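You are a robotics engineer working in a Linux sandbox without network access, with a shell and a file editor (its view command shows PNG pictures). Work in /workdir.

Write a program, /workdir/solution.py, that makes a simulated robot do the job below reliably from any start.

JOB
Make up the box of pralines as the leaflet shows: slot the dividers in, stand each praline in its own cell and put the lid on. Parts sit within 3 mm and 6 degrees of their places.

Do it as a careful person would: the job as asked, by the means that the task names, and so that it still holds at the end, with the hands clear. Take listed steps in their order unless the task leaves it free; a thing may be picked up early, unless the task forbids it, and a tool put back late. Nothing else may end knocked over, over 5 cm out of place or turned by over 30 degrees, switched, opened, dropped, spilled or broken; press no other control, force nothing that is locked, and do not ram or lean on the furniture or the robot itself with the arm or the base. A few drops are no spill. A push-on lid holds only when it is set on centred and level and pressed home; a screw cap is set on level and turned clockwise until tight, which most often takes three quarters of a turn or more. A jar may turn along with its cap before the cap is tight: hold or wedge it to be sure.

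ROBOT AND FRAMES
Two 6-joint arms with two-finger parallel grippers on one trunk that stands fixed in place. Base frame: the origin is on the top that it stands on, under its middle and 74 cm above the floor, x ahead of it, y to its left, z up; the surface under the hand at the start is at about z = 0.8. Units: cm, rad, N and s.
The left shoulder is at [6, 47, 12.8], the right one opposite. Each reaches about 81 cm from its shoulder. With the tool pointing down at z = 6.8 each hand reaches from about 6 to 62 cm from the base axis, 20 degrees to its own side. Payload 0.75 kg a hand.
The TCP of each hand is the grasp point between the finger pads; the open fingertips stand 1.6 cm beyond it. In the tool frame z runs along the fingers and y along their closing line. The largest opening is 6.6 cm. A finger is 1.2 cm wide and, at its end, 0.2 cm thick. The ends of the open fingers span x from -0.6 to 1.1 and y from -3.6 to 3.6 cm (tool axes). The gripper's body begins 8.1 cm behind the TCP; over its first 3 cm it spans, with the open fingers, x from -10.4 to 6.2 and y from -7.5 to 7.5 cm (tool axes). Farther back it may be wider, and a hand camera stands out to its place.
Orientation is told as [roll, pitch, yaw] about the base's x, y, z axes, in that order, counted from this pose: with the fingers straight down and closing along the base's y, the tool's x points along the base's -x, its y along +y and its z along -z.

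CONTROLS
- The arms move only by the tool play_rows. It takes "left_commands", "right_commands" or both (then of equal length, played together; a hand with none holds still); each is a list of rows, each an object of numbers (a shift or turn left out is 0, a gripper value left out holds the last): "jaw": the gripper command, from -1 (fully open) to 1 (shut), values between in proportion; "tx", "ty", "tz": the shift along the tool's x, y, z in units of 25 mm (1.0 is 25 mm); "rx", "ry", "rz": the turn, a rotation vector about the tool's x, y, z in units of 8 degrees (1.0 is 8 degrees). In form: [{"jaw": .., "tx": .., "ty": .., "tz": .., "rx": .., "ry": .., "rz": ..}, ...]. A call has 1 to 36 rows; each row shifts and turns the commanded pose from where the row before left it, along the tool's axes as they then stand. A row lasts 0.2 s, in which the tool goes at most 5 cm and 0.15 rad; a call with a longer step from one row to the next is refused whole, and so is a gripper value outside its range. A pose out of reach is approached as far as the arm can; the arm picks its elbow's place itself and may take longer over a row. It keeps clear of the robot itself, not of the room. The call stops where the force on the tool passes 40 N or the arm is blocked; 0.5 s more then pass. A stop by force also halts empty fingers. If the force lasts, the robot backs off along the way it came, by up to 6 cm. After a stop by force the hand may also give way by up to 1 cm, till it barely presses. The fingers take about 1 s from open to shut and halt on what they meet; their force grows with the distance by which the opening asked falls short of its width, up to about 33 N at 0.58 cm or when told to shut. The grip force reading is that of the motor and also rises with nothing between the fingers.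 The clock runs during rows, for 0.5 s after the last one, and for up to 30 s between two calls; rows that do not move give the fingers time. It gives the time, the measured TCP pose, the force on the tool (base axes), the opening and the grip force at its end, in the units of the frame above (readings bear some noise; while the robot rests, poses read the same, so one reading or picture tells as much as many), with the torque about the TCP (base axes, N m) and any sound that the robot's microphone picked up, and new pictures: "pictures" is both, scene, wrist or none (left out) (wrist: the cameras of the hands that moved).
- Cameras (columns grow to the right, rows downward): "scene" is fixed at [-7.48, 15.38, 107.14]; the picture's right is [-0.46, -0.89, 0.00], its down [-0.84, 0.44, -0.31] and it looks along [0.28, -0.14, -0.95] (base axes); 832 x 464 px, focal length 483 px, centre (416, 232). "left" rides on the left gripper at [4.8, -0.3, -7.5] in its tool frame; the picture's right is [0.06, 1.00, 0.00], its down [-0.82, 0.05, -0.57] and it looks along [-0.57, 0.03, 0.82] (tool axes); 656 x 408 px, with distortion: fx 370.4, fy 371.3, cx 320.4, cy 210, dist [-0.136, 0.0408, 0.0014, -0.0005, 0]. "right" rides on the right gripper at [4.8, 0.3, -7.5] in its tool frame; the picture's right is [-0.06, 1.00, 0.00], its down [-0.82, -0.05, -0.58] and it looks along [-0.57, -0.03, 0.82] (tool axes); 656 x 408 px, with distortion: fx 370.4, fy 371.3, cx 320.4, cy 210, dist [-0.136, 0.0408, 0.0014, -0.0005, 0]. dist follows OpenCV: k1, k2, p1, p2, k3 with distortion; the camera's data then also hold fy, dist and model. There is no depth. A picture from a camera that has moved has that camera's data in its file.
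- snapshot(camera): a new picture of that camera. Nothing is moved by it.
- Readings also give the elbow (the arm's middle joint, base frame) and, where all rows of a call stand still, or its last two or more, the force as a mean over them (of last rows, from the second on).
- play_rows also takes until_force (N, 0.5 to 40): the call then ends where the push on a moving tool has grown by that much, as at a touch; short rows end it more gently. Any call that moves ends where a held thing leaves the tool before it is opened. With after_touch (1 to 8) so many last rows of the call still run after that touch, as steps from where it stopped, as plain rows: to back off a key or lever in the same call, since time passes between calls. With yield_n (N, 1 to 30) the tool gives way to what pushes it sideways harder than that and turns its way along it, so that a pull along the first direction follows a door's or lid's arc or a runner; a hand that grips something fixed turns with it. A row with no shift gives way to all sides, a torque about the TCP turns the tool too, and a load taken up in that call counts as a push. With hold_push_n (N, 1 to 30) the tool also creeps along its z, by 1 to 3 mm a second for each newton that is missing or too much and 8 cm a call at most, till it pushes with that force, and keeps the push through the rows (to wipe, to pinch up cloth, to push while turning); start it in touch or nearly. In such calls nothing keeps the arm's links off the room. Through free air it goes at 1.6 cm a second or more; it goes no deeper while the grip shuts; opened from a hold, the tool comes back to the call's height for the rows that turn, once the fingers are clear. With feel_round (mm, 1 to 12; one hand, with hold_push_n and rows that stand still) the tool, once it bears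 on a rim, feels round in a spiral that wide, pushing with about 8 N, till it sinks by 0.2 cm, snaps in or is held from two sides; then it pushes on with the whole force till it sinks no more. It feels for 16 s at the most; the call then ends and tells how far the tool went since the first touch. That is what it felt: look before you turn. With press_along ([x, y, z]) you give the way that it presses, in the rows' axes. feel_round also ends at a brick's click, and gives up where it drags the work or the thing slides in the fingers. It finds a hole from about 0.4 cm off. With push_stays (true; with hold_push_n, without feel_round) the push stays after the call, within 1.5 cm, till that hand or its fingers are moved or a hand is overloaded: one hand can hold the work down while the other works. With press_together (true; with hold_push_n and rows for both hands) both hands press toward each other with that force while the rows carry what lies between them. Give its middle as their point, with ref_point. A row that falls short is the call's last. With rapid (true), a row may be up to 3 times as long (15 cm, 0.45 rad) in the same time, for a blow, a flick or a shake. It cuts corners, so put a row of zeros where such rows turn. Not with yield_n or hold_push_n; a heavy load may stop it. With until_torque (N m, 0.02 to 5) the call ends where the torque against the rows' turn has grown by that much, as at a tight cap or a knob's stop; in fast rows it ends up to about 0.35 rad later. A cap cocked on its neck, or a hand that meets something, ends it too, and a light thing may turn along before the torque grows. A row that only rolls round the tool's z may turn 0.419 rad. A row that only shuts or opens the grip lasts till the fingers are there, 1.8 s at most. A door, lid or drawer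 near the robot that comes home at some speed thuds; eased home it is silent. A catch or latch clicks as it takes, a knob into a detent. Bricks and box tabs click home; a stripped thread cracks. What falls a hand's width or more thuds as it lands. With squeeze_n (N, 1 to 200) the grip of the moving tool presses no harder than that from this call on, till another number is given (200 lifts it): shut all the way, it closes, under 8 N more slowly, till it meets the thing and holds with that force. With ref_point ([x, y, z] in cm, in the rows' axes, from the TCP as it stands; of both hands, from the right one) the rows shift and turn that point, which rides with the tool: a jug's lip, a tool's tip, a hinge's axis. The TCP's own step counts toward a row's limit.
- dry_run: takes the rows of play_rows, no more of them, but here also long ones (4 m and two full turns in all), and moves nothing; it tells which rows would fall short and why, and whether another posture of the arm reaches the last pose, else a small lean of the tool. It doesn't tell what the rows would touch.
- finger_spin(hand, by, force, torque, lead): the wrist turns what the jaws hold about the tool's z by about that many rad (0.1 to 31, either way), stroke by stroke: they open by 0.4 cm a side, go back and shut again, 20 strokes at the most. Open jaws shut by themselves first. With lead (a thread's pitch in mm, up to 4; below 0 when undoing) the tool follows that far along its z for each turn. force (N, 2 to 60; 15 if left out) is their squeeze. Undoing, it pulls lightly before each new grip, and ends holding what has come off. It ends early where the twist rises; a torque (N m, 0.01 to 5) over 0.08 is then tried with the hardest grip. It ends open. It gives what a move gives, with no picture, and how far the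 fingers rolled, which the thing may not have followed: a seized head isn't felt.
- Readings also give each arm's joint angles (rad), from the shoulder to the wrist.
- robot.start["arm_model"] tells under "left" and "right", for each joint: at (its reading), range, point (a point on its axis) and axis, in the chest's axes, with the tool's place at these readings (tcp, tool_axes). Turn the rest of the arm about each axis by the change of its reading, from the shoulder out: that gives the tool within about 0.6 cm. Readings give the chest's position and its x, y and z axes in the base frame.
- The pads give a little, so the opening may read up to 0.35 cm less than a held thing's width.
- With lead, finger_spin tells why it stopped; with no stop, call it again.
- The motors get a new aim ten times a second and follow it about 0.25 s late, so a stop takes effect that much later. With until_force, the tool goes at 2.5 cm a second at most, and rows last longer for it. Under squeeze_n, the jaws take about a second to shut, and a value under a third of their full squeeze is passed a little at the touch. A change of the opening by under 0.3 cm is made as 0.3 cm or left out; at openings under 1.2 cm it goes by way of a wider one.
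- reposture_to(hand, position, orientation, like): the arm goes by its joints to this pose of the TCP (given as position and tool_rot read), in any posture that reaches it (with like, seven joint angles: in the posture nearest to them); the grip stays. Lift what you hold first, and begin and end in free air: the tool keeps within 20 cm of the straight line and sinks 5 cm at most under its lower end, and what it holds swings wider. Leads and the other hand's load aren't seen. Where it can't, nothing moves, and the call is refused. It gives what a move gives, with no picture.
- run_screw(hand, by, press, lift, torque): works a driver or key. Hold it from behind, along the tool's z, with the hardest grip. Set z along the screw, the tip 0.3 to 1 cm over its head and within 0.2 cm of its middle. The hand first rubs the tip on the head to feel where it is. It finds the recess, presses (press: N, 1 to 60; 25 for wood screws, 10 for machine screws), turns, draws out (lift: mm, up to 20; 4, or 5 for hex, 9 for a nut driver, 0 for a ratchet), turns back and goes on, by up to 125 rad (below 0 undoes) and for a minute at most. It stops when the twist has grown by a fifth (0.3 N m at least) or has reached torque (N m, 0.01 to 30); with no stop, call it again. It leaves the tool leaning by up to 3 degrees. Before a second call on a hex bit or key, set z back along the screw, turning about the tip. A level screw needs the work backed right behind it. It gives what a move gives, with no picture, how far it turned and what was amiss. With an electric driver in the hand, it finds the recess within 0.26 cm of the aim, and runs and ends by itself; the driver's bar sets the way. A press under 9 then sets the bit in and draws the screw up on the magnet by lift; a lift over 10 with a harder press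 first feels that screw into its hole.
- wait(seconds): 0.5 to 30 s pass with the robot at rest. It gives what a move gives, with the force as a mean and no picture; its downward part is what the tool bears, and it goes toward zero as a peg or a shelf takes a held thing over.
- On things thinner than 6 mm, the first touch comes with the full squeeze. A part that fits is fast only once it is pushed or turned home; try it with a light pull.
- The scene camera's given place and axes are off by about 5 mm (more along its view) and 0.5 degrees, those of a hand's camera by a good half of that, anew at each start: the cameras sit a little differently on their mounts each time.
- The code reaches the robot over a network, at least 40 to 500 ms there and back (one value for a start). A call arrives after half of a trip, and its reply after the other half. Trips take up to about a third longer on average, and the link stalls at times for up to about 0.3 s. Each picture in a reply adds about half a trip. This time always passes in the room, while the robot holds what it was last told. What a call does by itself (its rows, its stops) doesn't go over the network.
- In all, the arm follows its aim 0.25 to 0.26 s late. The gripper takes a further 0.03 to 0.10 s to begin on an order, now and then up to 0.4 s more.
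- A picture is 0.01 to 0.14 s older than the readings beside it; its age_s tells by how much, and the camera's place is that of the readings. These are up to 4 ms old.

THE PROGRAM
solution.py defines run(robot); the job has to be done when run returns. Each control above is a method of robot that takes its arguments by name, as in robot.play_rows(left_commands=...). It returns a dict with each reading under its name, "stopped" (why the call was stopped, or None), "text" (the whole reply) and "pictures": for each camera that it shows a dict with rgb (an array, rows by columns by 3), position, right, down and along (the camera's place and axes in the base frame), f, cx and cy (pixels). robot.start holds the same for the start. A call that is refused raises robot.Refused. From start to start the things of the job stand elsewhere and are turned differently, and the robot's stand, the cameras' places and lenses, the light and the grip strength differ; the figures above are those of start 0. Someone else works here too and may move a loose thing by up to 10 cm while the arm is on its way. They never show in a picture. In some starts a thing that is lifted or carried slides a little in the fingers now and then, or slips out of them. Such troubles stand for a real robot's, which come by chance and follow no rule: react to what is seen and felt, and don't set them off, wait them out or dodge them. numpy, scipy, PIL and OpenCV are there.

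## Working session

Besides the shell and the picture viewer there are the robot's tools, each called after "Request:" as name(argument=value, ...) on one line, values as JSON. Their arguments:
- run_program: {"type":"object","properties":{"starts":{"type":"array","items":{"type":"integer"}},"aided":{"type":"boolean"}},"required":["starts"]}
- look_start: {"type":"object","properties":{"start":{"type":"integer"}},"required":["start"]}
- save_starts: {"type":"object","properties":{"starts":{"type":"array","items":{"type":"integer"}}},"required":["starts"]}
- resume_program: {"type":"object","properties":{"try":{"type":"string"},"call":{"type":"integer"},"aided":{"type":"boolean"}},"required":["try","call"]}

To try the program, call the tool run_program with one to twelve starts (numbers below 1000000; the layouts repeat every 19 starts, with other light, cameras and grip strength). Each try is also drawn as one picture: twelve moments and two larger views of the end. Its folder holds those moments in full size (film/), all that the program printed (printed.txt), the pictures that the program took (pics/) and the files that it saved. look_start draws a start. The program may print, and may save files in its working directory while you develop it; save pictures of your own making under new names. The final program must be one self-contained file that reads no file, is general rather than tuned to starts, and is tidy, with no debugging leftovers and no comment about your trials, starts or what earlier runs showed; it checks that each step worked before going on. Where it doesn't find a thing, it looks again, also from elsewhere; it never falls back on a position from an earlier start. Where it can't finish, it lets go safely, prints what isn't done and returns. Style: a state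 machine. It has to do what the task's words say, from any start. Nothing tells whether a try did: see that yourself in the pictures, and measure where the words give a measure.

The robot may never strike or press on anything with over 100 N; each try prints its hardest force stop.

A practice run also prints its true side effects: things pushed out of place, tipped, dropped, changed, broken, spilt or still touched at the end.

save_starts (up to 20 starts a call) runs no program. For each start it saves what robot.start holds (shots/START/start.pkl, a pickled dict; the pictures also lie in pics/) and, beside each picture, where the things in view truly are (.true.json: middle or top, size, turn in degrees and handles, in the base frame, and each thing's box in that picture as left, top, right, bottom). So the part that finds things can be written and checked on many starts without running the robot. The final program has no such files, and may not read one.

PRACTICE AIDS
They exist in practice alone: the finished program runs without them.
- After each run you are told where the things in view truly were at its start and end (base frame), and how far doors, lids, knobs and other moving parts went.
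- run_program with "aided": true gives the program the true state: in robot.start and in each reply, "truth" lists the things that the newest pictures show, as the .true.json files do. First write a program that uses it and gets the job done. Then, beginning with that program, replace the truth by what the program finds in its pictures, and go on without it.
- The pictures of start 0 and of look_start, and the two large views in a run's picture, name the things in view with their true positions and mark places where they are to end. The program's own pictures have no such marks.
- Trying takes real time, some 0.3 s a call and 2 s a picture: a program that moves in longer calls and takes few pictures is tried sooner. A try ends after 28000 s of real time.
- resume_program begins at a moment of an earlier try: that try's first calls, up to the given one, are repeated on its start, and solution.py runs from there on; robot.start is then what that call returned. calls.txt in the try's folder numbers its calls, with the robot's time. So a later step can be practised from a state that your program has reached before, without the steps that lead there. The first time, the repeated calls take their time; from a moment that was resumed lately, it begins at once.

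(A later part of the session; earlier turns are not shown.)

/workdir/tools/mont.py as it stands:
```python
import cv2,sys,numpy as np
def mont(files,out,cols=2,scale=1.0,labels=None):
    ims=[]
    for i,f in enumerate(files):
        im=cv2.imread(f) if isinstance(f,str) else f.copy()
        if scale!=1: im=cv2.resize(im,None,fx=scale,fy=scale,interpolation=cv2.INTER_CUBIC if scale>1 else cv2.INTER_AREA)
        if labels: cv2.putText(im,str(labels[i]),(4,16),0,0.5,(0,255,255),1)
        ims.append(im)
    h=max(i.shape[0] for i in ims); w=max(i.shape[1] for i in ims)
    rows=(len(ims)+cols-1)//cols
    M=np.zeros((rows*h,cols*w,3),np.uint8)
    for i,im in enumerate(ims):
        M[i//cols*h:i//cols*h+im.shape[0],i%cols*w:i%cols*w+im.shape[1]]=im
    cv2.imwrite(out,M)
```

Request:
run_program(starts=[190000,190001,190002,190003,190004,190005,190006,190007,190008,190017])

```text
start 190000: the program ran to its end; ended at 1508 s after 631 calls; force stops 0; side effects: none; picture: runs/064_start190000/film.png
truly, at the start (base frame, cm): long divider middle [20.9, 31.0, 1.7], turned -90.0 degrees; long divider middle [23.7, 31.0, 1.7], turned -90.0 degrees; short divider middle [26.5, 31.0, 1.7], turned -90.0 degrees; short divider middle [29.3, 31.0, 1.7], turned -90.0 degrees; short divider middle [32.1, 31.0, 1.7], turned -90.0 degrees; dark praline middle [13.5, -9.5, 1.2], turned 8.0 degrees; dark praline middle [36.5, -27.0, 2.6], turned -129.0 degrees; dark praline middle [39.9, -42.5, 1.2], turned -64.0 degrees; dark praline middle [16.5, -14.7, 1.2], turned -20.0 degrees; cherry praline middle [19.0, -22.3, 1.3], turned -70.0 degrees; cherry praline middle [48.6, 0.2, 1.3], turned -151.0 degrees; cherry praline middle [16.0, -0.1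, 1.3], turned 27.0 degrees; cherry praline middle [35.2, -36.3, 2.7], turned 89.0 degrees; pistachio praline middle [14.3, -31.7, 1.2], turned 60.0 degrees; layered praline middle [25.1, -23.9, 2.6], turned -87.0 degrees; layered praline middle [35.3, -18.9, 2.6], turned 69.0 degrees
truly, at the end (base frame, cm): long divider middle [33.0, 4.9, 2.1], turned -90.0 degrees; long divider middle [29.0, 4.9, 2.1], turned -90.0 degrees; short divider middle [31.0, 0.9, 2.1], turned 0.0 degrees; short divider middle [31.0, 5.0, 2.1], turned 0.0 degrees; short divider middle [31.0, 8.9, 2.1], turned 0.0 degrees; dark praline middle [27.0, 10.9, 2.4], turned -30.0 degrees; dark praline middle [31.0, 6.9, 2.4], turned -118.0 degrees; dark praline middle [35.1, -1.1, 2.4], turned -19.0 degrees; dark praline middle [31.0, 3.0, 2.4], turned -51.0 degrees; cherry praline middle [30.9, -1.1, 2.5], turned -25.0 degrees; cherry praline middle [26.9, -1.2, 2.5], turned -150.0 degrees; cherry praline middle [35.1, 10.9, 2.5], turned 58.0 degrees; cherry praline middle [30.9, 11.0, 2.5], turned -11.0 degrees; pistachio praline middle [27.0, 6.9, 2.4], turned -14.0 degrees; pistachio praline middle [34.9, 2.9, 2.4], turned -49.0 degrees; layered praline middle [26.9, 3.0, 2.4], turned 0.0 degrees
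Setback: the right arm was stopped: stopped in row 13 (right hand): the held thing left the tool; the commanded pose is now the measured one
Setback: the cherry praline slipped out of the fingers
Setback: the right arm was stopped: stopped in row 5 (right hand): the held thing left the tool; the commanded pose is now the measured one
Setback: the fingers do not hold the cherry praline
Setback: a layered praline is out of reach
Setback: a layered praline is out of reach
Setback: the layered praline is not where it was
The box is made up.

start 190001: the program ran to its end; ended at 2205 s after 880 calls; force stops 0; side effects: none; picture: runs/064_start190001/film.png
truly, at the start (base frame, cm): long divider middle [10.9, 26.0, 1.7], turned -90.0 degrees; long divider middle [13.7, 26.0, 1.7], turned -90.0 degrees; short divider middle [16.5, 26.0, 1.7], turned -90.0 degrees; short divider middle [19.3, 26.0, 1.7], turned -90.0 degrees; short divider middle [22.1, 26.0, 1.7], turned -90.0 degrees; dark praline middle [36.3, -1.3, 1.2], turned -9.0 degrees; dark praline middle [6.1, -9.8, 1.2], turned 120.0 degrees; dark praline middle [24.8, -22.0, 2.6], turned 162.0 degrees; dark praline middle [35.2, -40.3, 1.2], turned -82.0 degrees; cherry praline middle [17.0, -34.1, 2.7], turned -167.0 degrees; cherry praline middle [39.0, -7.0, 1.3], turned -176.0 degrees; cherry praline middle [9.2, -28.2, 1.3], turned -84.0 degrees; cherry praline middle [33.6, -17.7, 1.3], turned 120.0 degrees; pistachio praline middle [39.1, -23.4, 1.2], turned 131.0 degrees; pistachio praline middle [6.8, -16.7, 1.2], turned 10.0 degrees; layered praline middle [32.8, -26.5, 1.2], turned 45.0 degrees
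truly, at the end (base frame, cm): long divider middle [22.9, -0.1, 2.1], turned -90.0 degrees; long divider middle [18.9, -0.1, 2.1], turned -90.0 degrees; short divider middle [20.9, -4.1, 2.1], turned 0.0 degrees; short divider middle [20.9, -0.1, 2.1], turned 0.0 degrees; short divider middle [20.9, 3.9, 2.1], turned 0.0 degrees; dark praline middle [16.9, 5.9, 2.4], turned 2.0 degrees; dark praline middle [20.9, -2.0, 2.4], turned -151.0 degrees; dark praline middle [25.1, -6.1, 2.4], turned 150.0 degrees; dark praline middle [21.1, 1.9, 2.4], turned -53.0 degrees; cherry praline middle [17.0, -6.1, 2.5], turned -176.0 degrees; cherry praline middle [24.9, 5.9, 2.5], turned -130.0 degrees; cherry praline middle [20.9, -6.2, 2.5], turned 154.0 degrees; cherry praline middle [20.9, 6.0, 2.5], turned 136.0 degrees; pistachio praline middle [25.0, -2.0, 2.4], turned 146.0 degrees; pistachio praline middle [16.8, 1.9, 2.4], turned 136.0 degrees; layered praline middle [1.8, -23.1, 1.2], turned -84.0 degrees
Setback: the divider did not go into its slots
Setback: the cherry praline is not where it was
Setback: the fingers do not hold the layered praline
Setback: the fingers do not hold the layered praline
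Setback: the fingers do not hold the layered praline
Setback: the fingers do not hold the layered praline
Setback: the fingers do not hold the layered praline
Setback: the fingers do not hold the layered praline
Setback: the fingers do not hold the layered praline
Setback: the fingers do not hold the layered praline
Setback: the fingers do not hold the layered praline
Setback: the fingers do not hold the layered praline
Setback: the fingers do not hold the layered praline
Setback: the fingers do not hold the layered praline
Setback: the fingers do not hold the layered praline
Setback: the fingers do not hold the layered praline
Setback: the fingers do not hold the layered praline
Setback: the fingers do not hold the layered praline
Setback: the fingers do not hold the layered praline
Setback: the fingers do not hold the layered praline
Setback: the fingers do not hold the layered praline
Setback: the fingers do not hold the layered praline
Setback: the fingers do not hold the layered praline
Setback: the fingers do not hold the layered praline
Setback: the fingers do not hold the layered praline
Setback: the fingers do not hold the layered praline
Not done: pralines not in their cells: 2; lid not on: 1

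start 190002: the program ran to its end; ended at 1557 s after 634 calls; force stops 1, the hardest at 40 N; side effects: none; picture: runs/064_start190002/film.png
truly, at the start (base frame, cm): long divider middle [20.9, 36.0, 1.7], turned -90.0 degrees; long divider middle [23.7, 36.0, 1.7], turned -90.0 degrees; short divider middle [26.5, 36.0, 1.7], turned -90.0 degrees; short divider middle [29.3, 36.0, 1.7], turned -90.0 degrees; short divider middle [32.1, 36.0, 1.7], turned -90.0 degrees; dark praline middle [49.1, 1.4, 1.2], turned -140.0 degrees; dark praline middle [42.7, -35.0, 1.2], turned 162.0 degrees; dark praline middle [43.4, -9.4, 1.2], turned 29.0 degrees; dark praline middle [35.5, -26.6, 2.6], turned 141.0 degrees; cherry praline middle [35.4, -14.7, 2.7], turned 142.0 degrees; cherry praline middle [19.2, -9.7, 1.3], turned -171.0 degrees; cherry praline middle [12.3, -5.3, 1.3], turned 55.0 degrees; cherry praline middle [12.5, -17.6, 1.3], turned -17.0 degrees; pistachio praline middle [32.0, -6.8, 2.6], turned 147.0 degrees; pistachio praline middle [18.9, -21.5, 1.2], turned 102.0 degrees; layered praline middle [43.9, -2.4, 1.2], turned 8.0 degrees
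truly, at the end (base frame, cm): long divider middle [33.0, 10.0, 2.1], turned -90.0 degrees; long divider middle [29.0, 10.0, 2.1], turned -90.0 degrees; short divider middle [30.9, 6.0, 2.1], turned 0.0 degrees; short divider middle [30.9, 10.0, 2.1], turned 0.0 degrees; short divider middle [30.9, 14.0, 2.1], turned 0.0 degrees; dark praline middle [27.0, 15.9, 2.4], turned -157.0 degrees; dark praline middle [31.1, 12.1, 2.4], turned -168.0 degrees; dark praline middle [35.0, 4.0, 2.4], turned 73.0 degrees; dark praline middle [31.1, 8.0, 2.4], turned 151.0 degrees; cherry praline middle [27.0, 4.0, 2.5], turned 144.0 degrees; cherry praline middle [35.0, 16.0, 2.5], turned 144.0 degrees; cherry praline middle [30.8, 16.1, 2.5], turned 14.0 degrees; cherry praline middle [30.9, 4.0, 2.5], turned -48.0 degrees; pistachio praline middle [27.0, 12.0, 2.4], turned 159.0 degrees; pistachio praline middle [35.1, 8.1, 2.4], turned 134.0 degrees; layered praline middle [34.9, 11.9, 2.4], turned 0.0 degrees
Setback: the left arm was stopped: stopped in row 1 (left hand): the force on the tool passed its limit at 40 N (the readings are from after the stop); the commanded pose is now the measured one
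Setback: the layered praline is not where it was
Setback: the layered praline is not where it was
Setback: the layered praline is not where it was
The box is made up.

start 190003: the program ran to its end; ended at 1537 s after 680 calls; force stops 0; side effects: none; picture: runs/064_start190003/film.png
truly, at the start (base frame, cm): long divider middle [20.9, 36.0, 1.7], turned -90.0 degrees; long divider middle [23.7, 36.0, 1.7], turned -90.0 degrees; short divider middle [26.5, 36.0, 1.7], turned -90.0 degrees; short divider middle [29.3, 36.0, 1.7], turned -90.0 degrees; short divider middle [32.1, 36.0, 1.7], turned -90.0 degrees; dark praline middle [18.4, -32.8, 1.2], turned 53.0 degrees; dark praline middle [25.8, -16.4, 2.6], turned 127.0 degrees; dark praline middle [12.0, -15.6, 1.2], turned 64.0 degrees; dark praline middle [49.0, -9.1, 1.2], turned 111.0 degrees; cherry praline middle [47.6, -2.4, 1.3], turned 109.0 degrees; cherry praline middle [32.1, -3.9, 1.3], turned -52.0 degrees; cherry praline middle [42.5, -7.6, 1.5], turned -132.0 degrees; cherry praline middle [31.0, -26.0, 2.7], turned -56.0 degrees; pistachio praline middle [41.6, 14.6, 1.2], turned -95.0 degrees; pistachio praline middle [18.5, -27.1, 1.2], turned -56.0 degrees; layered praline middle [18.9, 2.7, 1.2], turned -28.0 degrees
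truly, at the end (base frame, cm): long divider middle [33.0, 9.9, 2.1], turned -90.0 degrees; long divider middle [29.0, 9.9, 2.1], turned -90.0 degrees; short divider middle [31.0, 6.0, 2.1], turned 0.0 degrees; short divider middle [31.0, 9.9, 2.1], turned 0.0 degrees; short divider middle [31.0, 13.9, 2.1], turned 0.0 degrees; dark praline middle [35.1, 3.9, 2.4], turned 83.0 degrees; dark praline middle [27.0, 15.9, 2.4], turned -159.0 degrees; dark praline middle [31.1, 8.1, 2.4], turned 32.0 degrees; dark praline middle [31.1, 12.0, 2.4], turned 138.0 degrees; cherry praline middle [31.0, 16.0, 2.5], turned 120.0 degrees; cherry praline middle [34.9, 15.9, 2.5], turned -21.0 degrees; cherry praline middle [31.0, 3.8, 2.5], turned -90.0 degrees; cherry praline middle [27.0, 3.8, 2.5], turned -46.0 degrees; pistachio praline middle [27.0, 12.0, 2.4], turned -125.0 degrees; pistachio praline middle [35.0, 8.0, 2.4], turned -29.0 degrees; layered praline middle [35.0, 11.8, 2.4], turned -90.0 degrees
Setback: the dark praline is not where it was
Setback: the layered praline is not where it was
The box is made up.

start 190004: the program ran to its end; ended at 1220 s after 548 calls; force stops 0; side effects: none; picture: runs/064_start190004/film.png
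truly, at the start (base frame, cm): long divider middle [15.9, 31.0, 1.7], turned -90.0 degrees; long divider middle [18.7, 31.0, 1.7], turned -90.0 degrees; short divider middle [21.5, 31.0, 1.7], turned -90.0 degrees; short divider middle [24.3, 31.0, 1.7], turned -90.0 degrees; short divider middle [27.1, 31.0, 1.7], turned -90.0 degrees; dark praline middle [7.9, 9.6, 1.2], turned -117.0 degrees; dark praline middle [29.0, -15.0, 2.6], turned 153.0 degrees; dark praline middle [6.1, -11.7, 1.2], turned -50.0 degrees; dark praline middle [21.9, -18.4, 2.6], turned 150.0 degrees; cherry praline middle [43.8, -25.0, 1.3], turned -77.0 degrees; cherry praline middle [38.2, 3.3, 1.3], turned 161.0 degrees; cherry praline middle [23.9, -41.5, 1.3], turned 25.0 degrees; cherry praline middle [9.5, -18.7, 1.3], turned -147.0 degrees; pistachio praline middle [13.4, 2.9, 1.2], turned 33.0 degrees; pistachio praline middle [37.4, 10.0, 1.2], turned -142.0 degrees; layered praline middle [27.7, -9.1, 1.2], turned 113.0 degrees
truly, at the end (base frame, cm): long divider middle [28.0, 5.1, 2.1], turned -90.0 degrees; long divider middle [24.0, 5.0, 2.1], turned -90.0 degrees; short divider middle [26.0, 1.0, 2.1], turned 0.0 degrees; short divider middle [26.0, 5.0, 2.1], turned 0.0 degrees; short divider middle [26.0, 9.1, 2.1], turned 0.0 degrees; dark praline middle [21.9, 10.8, 2.4], turned -121.0 degrees; dark praline middle [30.1, -0.9, 2.4], turned 137.0 degrees; dark praline middle [26.0, 7.1, 2.4], turned -35.0 degrees; dark praline middle [26.0, 3.1, 2.4], turned 134.0 degrees; cherry praline middle [22.0, -1.1, 2.5], turned 3.0 degrees; cherry praline middle [30.0, 11.0, 2.5], turned 160.0 degrees; cherry praline middle [26.1, -1.0, 2.5], turned 122.0 degrees;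 cherry praline middle [25.9, 11.0, 2.5], turned 168.0 degrees; pistachio praline middle [22.0, 7.0, 2.4], turned -16.0 degrees; pistachio praline middle [30.0, 3.0, 2.4], turned -157.0 degrees; layered praline middle [22.0, 3.1, 2.4], turned 180.0 degrees
The box is made up.

start 190005: the program ran to its end; ended at 1524 s after 608 calls; force stops 0; side effects: none; picture: runs/064_start190005/film.png
truly, at the start (base frame, cm): long divider middle [20.9, 21.0, 1.7], turned -90.0 degrees; long divider middle [23.7, 21.0, 1.7], turned -90.0 degrees; short divider middle [26.5, 21.0, 1.7], turned -90.0 degrees; short divider middle [29.3, 21.0, 1.7], turned -90.0 degrees; short divider middle [32.1, 21.0, 1.7], turned -90.0 degrees; dark praline middle [33.0, -33.9, 2.6], turned 144.0 degrees; dark praline middle [49.4, -21.5, 1.2], turned 129.0 degrees; dark praline middle [38.7, -50.4, 1.2], turned -10.0 degrees; dark praline middle [43.7, -24.3, 1.2], turned 51.0 degrees; cherry praline middle [45.7, -43.5, 1.3], turned -121.0 degrees; cherry praline middle [26.3, -49.3, 1.3], turned 65.0 degrees; cherry praline middle [26.7, -28.8, 2.7], turned 169.0 degrees; cherry praline middle [34.1, -26.1, 2.7], turned 69.0 degrees; pistachio praline middle [18.1, -28.9, 1.2], turned -99.0 degrees; pistachio praline middle [50.3, -10.5, 1.2], turned 175.0 degrees; layered praline middle [32.7, -52.0, 1.2], turned 80.0 degrees
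truly, at the end (base frame, cm): long divider middle [33.1, -5.0, 2.1], turned -90.0 degrees; long divider middle [29.1, -5.0, 2.1], turned -90.0 degrees; short divider middle [31.0, -9.0, 2.1], turned 0.0 degrees; short divider middle [31.1, -5.0, 2.1], turned 0.0 degrees; short divider middle [31.1, -0.9, 2.1], turned 0.0 degrees; dark praline middle [35.2, -11.0, 2.4], turned 158.0 degrees; dark praline middle [27.0, 1.0, 2.4], turned 173.0 degrees; dark praline middle [31.1, -3.0, 2.4], turned 47.0 degrees; dark praline middle [31.1, -7.0, 2.4], turned 83.0 degrees; cherry praline middle [35.0, 1.1, 2.5], turned -77.0 degrees; cherry praline middle [31.1, 1.0, 2.5], turned 169.0 degrees; cherry praline middle [27.1, -11.0, 2.5], turned 169.0 degrees; cherry praline middle [31.1, -11.0, 2.5], turned 82.0 degrees; pistachio praline middle [27.1, -3.0, 2.4], turned -85.0 degrees; pistachio praline middle [35.1, -7.0, 2.4], turned -143.0 degrees; layered praline middle [27.1, -6.8, 2.4], turned 180.0 degrees
Setback: the divider did not go into its slots
The box is made up.

start 190006: the program ran to its end; ended at 1601 s after 637 calls; force stops 0; side effects: none; picture: runs/064_start190006/film.png
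truly, at the start (base frame, cm): long divider middle [10.9, 26.0, 1.7], turned -90.0 degrees; long divider middle [13.7, 26.0, 1.7], turned -90.0 degrees; short divider middle [16.5, 26.0, 1.7], turned -90.0 degrees; short divider middle [19.3, 26.0, 1.7], turned -90.0 degrees; short divider middle [22.1, 26.0, 1.7], turned -90.0 degrees; dark praline middle [35.9, 2.3, 1.2], turned -173.0 degrees; dark praline middle [2.4, -22.4, 1.2], turned 40.0 degrees; dark praline middle [7.4, -10.9, 1.2], turned -153.0 degrees; dark praline middle [17.4, -15.1, 1.4], turned 0.0 degrees; cherry praline middle [24.3, -47.8, 1.3], turned 55.0 degrees; cherry praline middle [32.4, -40.7, 1.3], turned -16.0 degrees; cherry praline middle [39.3, -21.3, 1.3], turned 105.0 degrees; cherry praline middle [25.4, -28.9, 2.7], turned 44.0 degrees; pistachio praline middle [30.3, -13.8, 1.2], turned 119.0 degrees; pistachio praline middle [33.3, -25.8, 1.4], turned 90.0 degrees; layered praline middle [17.9, -31.1, 2.6], turned 165.0 degrees
truly, at the end (base frame, cm): long divider middle [23.1, -0.1, 2.1], turned -90.0 degrees; long divider middle [19.1, -0.1, 2.1], turned -90.0 degrees; short divider middle [21.1, -4.0, 2.1], turned 0.0 degrees; short divider middle [21.1, 0.0, 2.1], turned 0.0 degrees; short divider middle [21.1, 3.9, 2.1], turned 0.0 degrees; dark praline middle [17.1, 5.8, 2.4], turned -157.0 degrees; dark praline middle [21.2, -2.1, 2.4], turned -20.0 degrees; dark praline middle [25.2, -6.2, 2.4], turned -147.0 degrees; dark praline middle [21.2, 1.9, 2.4], turned 29.0 degrees; cherry praline middle [25.2, 6.0, 2.5], turned 101.0 degrees; cherry praline middle [21.3, 6.0, 2.5], turned -15.0 degrees; cherry praline middle [17.1, -6.2, 2.5], turned 150.0 degrees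; cherry praline middle [21.1, -6.2, 2.5], turned 46.0 degrees; pistachio praline middle [25.3, -2.0, 2.4], turned 59.0 degrees; pistachio praline middle [17.1, 1.9, 2.4], turned 179.0 degrees; layered praline middle [17.1, -2.1, 2.4], turned 180.0 degrees
Setback: the layered praline has moved
Setback: the layered praline is not where it was
The box is made up.

start 190007: the program ran to its end; ended at 1816 s after 700 calls; force stops 0; side effects: none; picture: runs/064_start190007/film.png
truly, at the start (base frame, cm): long divider middle [20.9, 36.0, 1.7], turned -90.0 degrees; long divider middle [23.7, 36.0, 1.7], turned -90.0 degrees; short divider middle [26.5, 36.0, 1.7], turned -90.0 degrees; short divider middle [29.3, 36.0, 1.7], turned -90.0 degrees; short divider middle [32.1, 36.0, 1.7], turned -90.0 degrees; dark praline middle [42.6, -7.5, 1.7], turned 79.0 degrees; dark praline middle [28.8, -15.9, 2.6], turned 122.0 degrees; dark praline middle [18.7, -15.2, 1.2], turned 120.0 degrees; dark praline middle [48.1, -9.1, 1.2], turned 143.0 degrees; cherry praline middle [49.4, -17.0, 1.3], turned 123.0 degrees; cherry praline middle [44.6, -27.0, 1.3], turned -25.0 degrees; cherry praline middle [21.6, -9.6, 2.7], turned -12.0 degrees; cherry praline middle [36.9, -23.0, 2.7], turned 177.0 degrees; pistachio praline middle [43.3, -1.9, 1.2], turned 38.0 degrees; pistachio praline middle [36.9, -15.4, 2.6], turned -105.0 degrees; layered praline middle [42.3, 8.5, 1.2], turned -166.0 degrees
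truly, at the end (base frame, cm): long divider middle [33.0, 10.0, 2.1], turned -90.0 degrees; long divider middle [28.9, 10.0, 2.1], turned -90.0 degrees; short divider middle [30.9, 6.0, 2.1], turned 0.0 degrees; short divider middle [30.9, 9.9, 2.1], turned 0.0 degrees; short divider middle [30.9, 14.0, 2.1], turned 0.0 degrees; dark praline middle [31.1, 12.0, 2.4], turned 163.0 degrees; dark praline middle [35.0, 3.9, 2.4], turned 119.0 degrees; dark praline middle [26.9, 16.0, 2.4], turned -150.0 degrees; dark praline middle [31.0, 8.0, 2.4], turned 122.0 degrees; cherry praline middle [30.9, 3.9, 2.5], turned 138.0 degrees; cherry praline middle [34.9, 16.0, 2.5], turned 65.0 degrees; cherry praline middle [31.0, 16.2, 2.5], turned -29.0 degrees; cherry praline middle [26.8, 3.9, 2.5], turned 179.0 degrees; pistachio praline middle [26.8, 11.9, 2.4], turned 49.0 degrees; pistachio praline middle [35.0, 7.8, 2.4], turned -103.0 degrees; layered praline middle [26.9, 7.8, 2.4], turned 90.0 degrees
The box is made up.

start 190008: the program ran to its end; ended at 1263 s after 568 calls; force stops 0; side effects: none; picture: runs/064_start190008/film.png
truly, at the start (base frame, cm): long divider middle [20.9, 36.0, 1.7], turned -90.0 degrees; long divider middle [23.7, 36.0, 1.7], turned -90.0 degrees; short divider middle [26.5, 36.0, 1.7], turned -90.0 degrees; short divider middle [29.3, 36.0, 1.7], turned -90.0 degrees; short divider middle [32.1, 36.0, 1.7], turned -90.0 degrees; dark praline middle [42.0, 5.1, 1.2], turned -66.0 degrees; dark praline middle [15.4, -30.4, 1.2], turned 120.0 degrees; dark praline middle [14.7, -12.5, 1.2], turned -47.0 degrees; cherry praline middle [46.4, -1.3, 1.3], turned -169.0 degrees; cherry praline middle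 [34.8, -21.6, 2.7], turned -37.0 degrees; cherry praline middle [20.1, -2.9, 1.3], turned 114.0 degrees; cherry praline middle [42.8, -6.2, 1.3], turned -27.0 degrees; pistachio praline middle [42.4, -13.0, 1.2], turned 174.0 degrees; pistachio praline middle [23.2, -24.3, 2.6], turned -108.0 degrees; layered praline middle [29.6, -18.7, 2.6], turned -93.0 degrees; layered praline middle [14.3, -23.0, 1.2], turned 123.0 degrees
truly, at the end (base frame, cm): long divider middle [32.9, 9.9, 2.1], turned -90.0 degrees; long divider middle [29.0, 10.0, 2.1], turned -90.0 degrees; short divider middle [30.9, 6.0, 2.1], turned 0.0 degrees; short divider middle [31.0, 10.0, 2.1], turned 0.0 degrees; short divider middle [31.0, 14.0, 2.1], turned 0.0 degrees; dark praline middle [31.0, 8.1, 2.4], turned -164.0 degrees; dark praline middle [31.0, 12.0, 2.4], turned -101.0 degrees; dark praline middle [35.1, 4.0, 2.4], turned 73.0 degrees; dark praline middle [27.0, 16.0, 2.4], turned -1.0 degrees; cherry praline middle [31.0, 3.9, 2.5], turned -170.0 degrees; cherry praline middle [26.9, 3.8, 2.5], turned -35.0 degrees; cherry praline middle [35.1, 16.0, 2.5], turned 147.0 degrees; cherry praline middle [31.1, 16.0, 2.5], turned 77.0 degrees; pistachio praline middle [26.8, 12.0, 2.4], turned 35.0 degrees; pistachio praline middle [35.0, 8.0, 2.4], turned -124.0 degrees; layered praline middle [35.0, 11.9, 2.4], turned -90.0 degrees
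The box is made up.

start 190017: the program ran to its end; ended at 1481 s after 619 calls; force stops 0; side effects: none; picture: runs/064_start190017/film.png
truly, at the start (base frame, cm): long divider middle [20.9, 21.0, 1.7], turned -90.0 degrees; long divider middle [23.7, 21.0, 1.7], turned -90.0 degrees; short divider middle [26.5, 21.0, 1.7], turned -90.0 degrees; short divider middle [29.3, 21.0, 1.7], turned -90.0 degrees; short divider middle [32.1, 21.0, 1.7], turned -90.0 degrees; dark praline middle [34.8, -48.7, 1.2], turned 77.0 degrees; dark praline middle [43.3, -50.9, 1.2], turned -57.0 degrees; dark praline middle [46.1, -42.0, 1.2], turned 8.0 degrees; cherry praline middle [11.8, -21.4, 1.3], turned -111.0 degrees; cherry praline middle [42.2, -18.4, 1.3], turned 144.0 degrees; cherry praline middle [23.9, -51.5, 1.3], turned -30.0 degrees; cherry praline middle [40.9, -40.5, 2.7], turned 50.0 degrees; pistachio praline middle [18.1, -35.3, 1.2], turned 41.0 degrees; layered praline middle [34.5, -30.1, 2.6], turned 103.0 degrees; layered praline middle [32.8, -25.2, 2.6], turned 152.0 degrees; clear box lid middle [54.4, 27.7, 2.7], turned 148.0 degrees
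truly, at the end (base frame, cm): long divider middle [33.1, -5.0, 2.1], turned -90.0 degrees; long divider middle [29.1, -5.0, 2.1], turned -90.0 degrees; short divider middle [31.0, -9.0, 2.1], turned 0.0 degrees; short divider middle [31.0, -5.0, 2.1], turned 0.0 degrees; short divider middle [31.0, -1.0, 2.1], turned 0.0 degrees; dark praline middle [27.0, 1.0, 2.4], turned 57.0 degrees; dark praline middle [31.1, -3.0, 2.4], turned -160.0 degrees; dark praline middle [31.0, -7.1, 2.4], turned -11.0 degrees; dark praline middle [35.0, -11.1, 2.4], turned 47.0 degrees; cherry praline middle [27.2, -11.2, 2.5], turned -141.0 degrees; cherry praline middle [31.0, -11.1, 2.5], turned 174.0 degrees; cherry praline middle [31.1, 1.0, 2.5], turned 36.0 degrees; cherry praline middle [34.9, 1.0, 2.5], turned 82.0 degrees; pistachio praline middle [26.9, -3.0, 2.4], turned 56.0 degrees; pistachio praline middle [35.0, -6.9, 2.4], turned -44.0 degrees; layered praline middle [27.0, -7.1, 2.4], turned 90.0 degrees
The box is made up.
```

```bash
cd /workdir && ls runs/064_start190001 && ls runs/064_start190001/pics | wc -l && tail -n 40 runs/064_start190001/calls.txt | cut -c1-220; cat tools/pm.py
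```

```text
calls.txt
film
film.png
pics
printed.txt
solution.py
514
841 2094.7 s play_rows
842 2094.8 s snapshot
843 2097.1 s play_rows
844 2099.9 s play_rows
845 2103.3 s play_rows
846 2108.9 s play_rows
847 2109.7 s play_rows
848 2112.3 s play_rows
849 2113.8 s play_rows
850 2121.5 s play_rows
851 2121.6 s snapshot
852 2125.9 s play_rows
853 2126.0 s snapshot
854 2132.7 s play_rows
855 2132.8 s snapshot
856 2136.9 s play_rows
857 2144.4 s play_rows
858 2144.5 s snapshot
859 2146.8 s play_rows
860 2152.4 s play_rows
861 2153.4 s play_rows
862 2156.1 s play_rows
863 2157.6 s play_rows
864 2165.5 s play_rows
865 2166.7 s play_rows
866 2166.8 s snapshot
867 2171.1 s play_rows
868 2171.2 s snapshot
869 2178.0 s play_rows
870 2178.1 s snapshot
871 2181.7 s play_rows
872 2184.3 s play_rows
873 2184.4 s snapshot
874 2186.7 s play_rows
875 2189.5 s play_rows
876 2195.1 s play_rows
877 2196.0 s play_rows
878 2198.6 s play_rows
879 2200.0 s play_rows
880 2204.5 s play_rows
import sys,glob; sys.path.insert(0,'/workdir/tools')
from mont import mont
import cv2, numpy as np, json
d=glob.glob('/workdir/runs/'+sys.argv[1])[0]+'/pics/'; cols=int(sys.argv[2]); sc=float(sys.argv[3])
F=[glob.glob(d+'%03d_*.png'%int(n))[0] for n in sys.argv[4:]]
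for f in F: j=json.load(open(f[:-3]+'json')); print(f[len(d):],j['position'],j['along'])
mont([(255*(cv2.imread(f)/255.)**.7).astype(np.uint8)[::-1,::-1].copy() for f in F],'/workdir/v/pm.png',cols,sc,[f[len(d):-4] for f in F])
```

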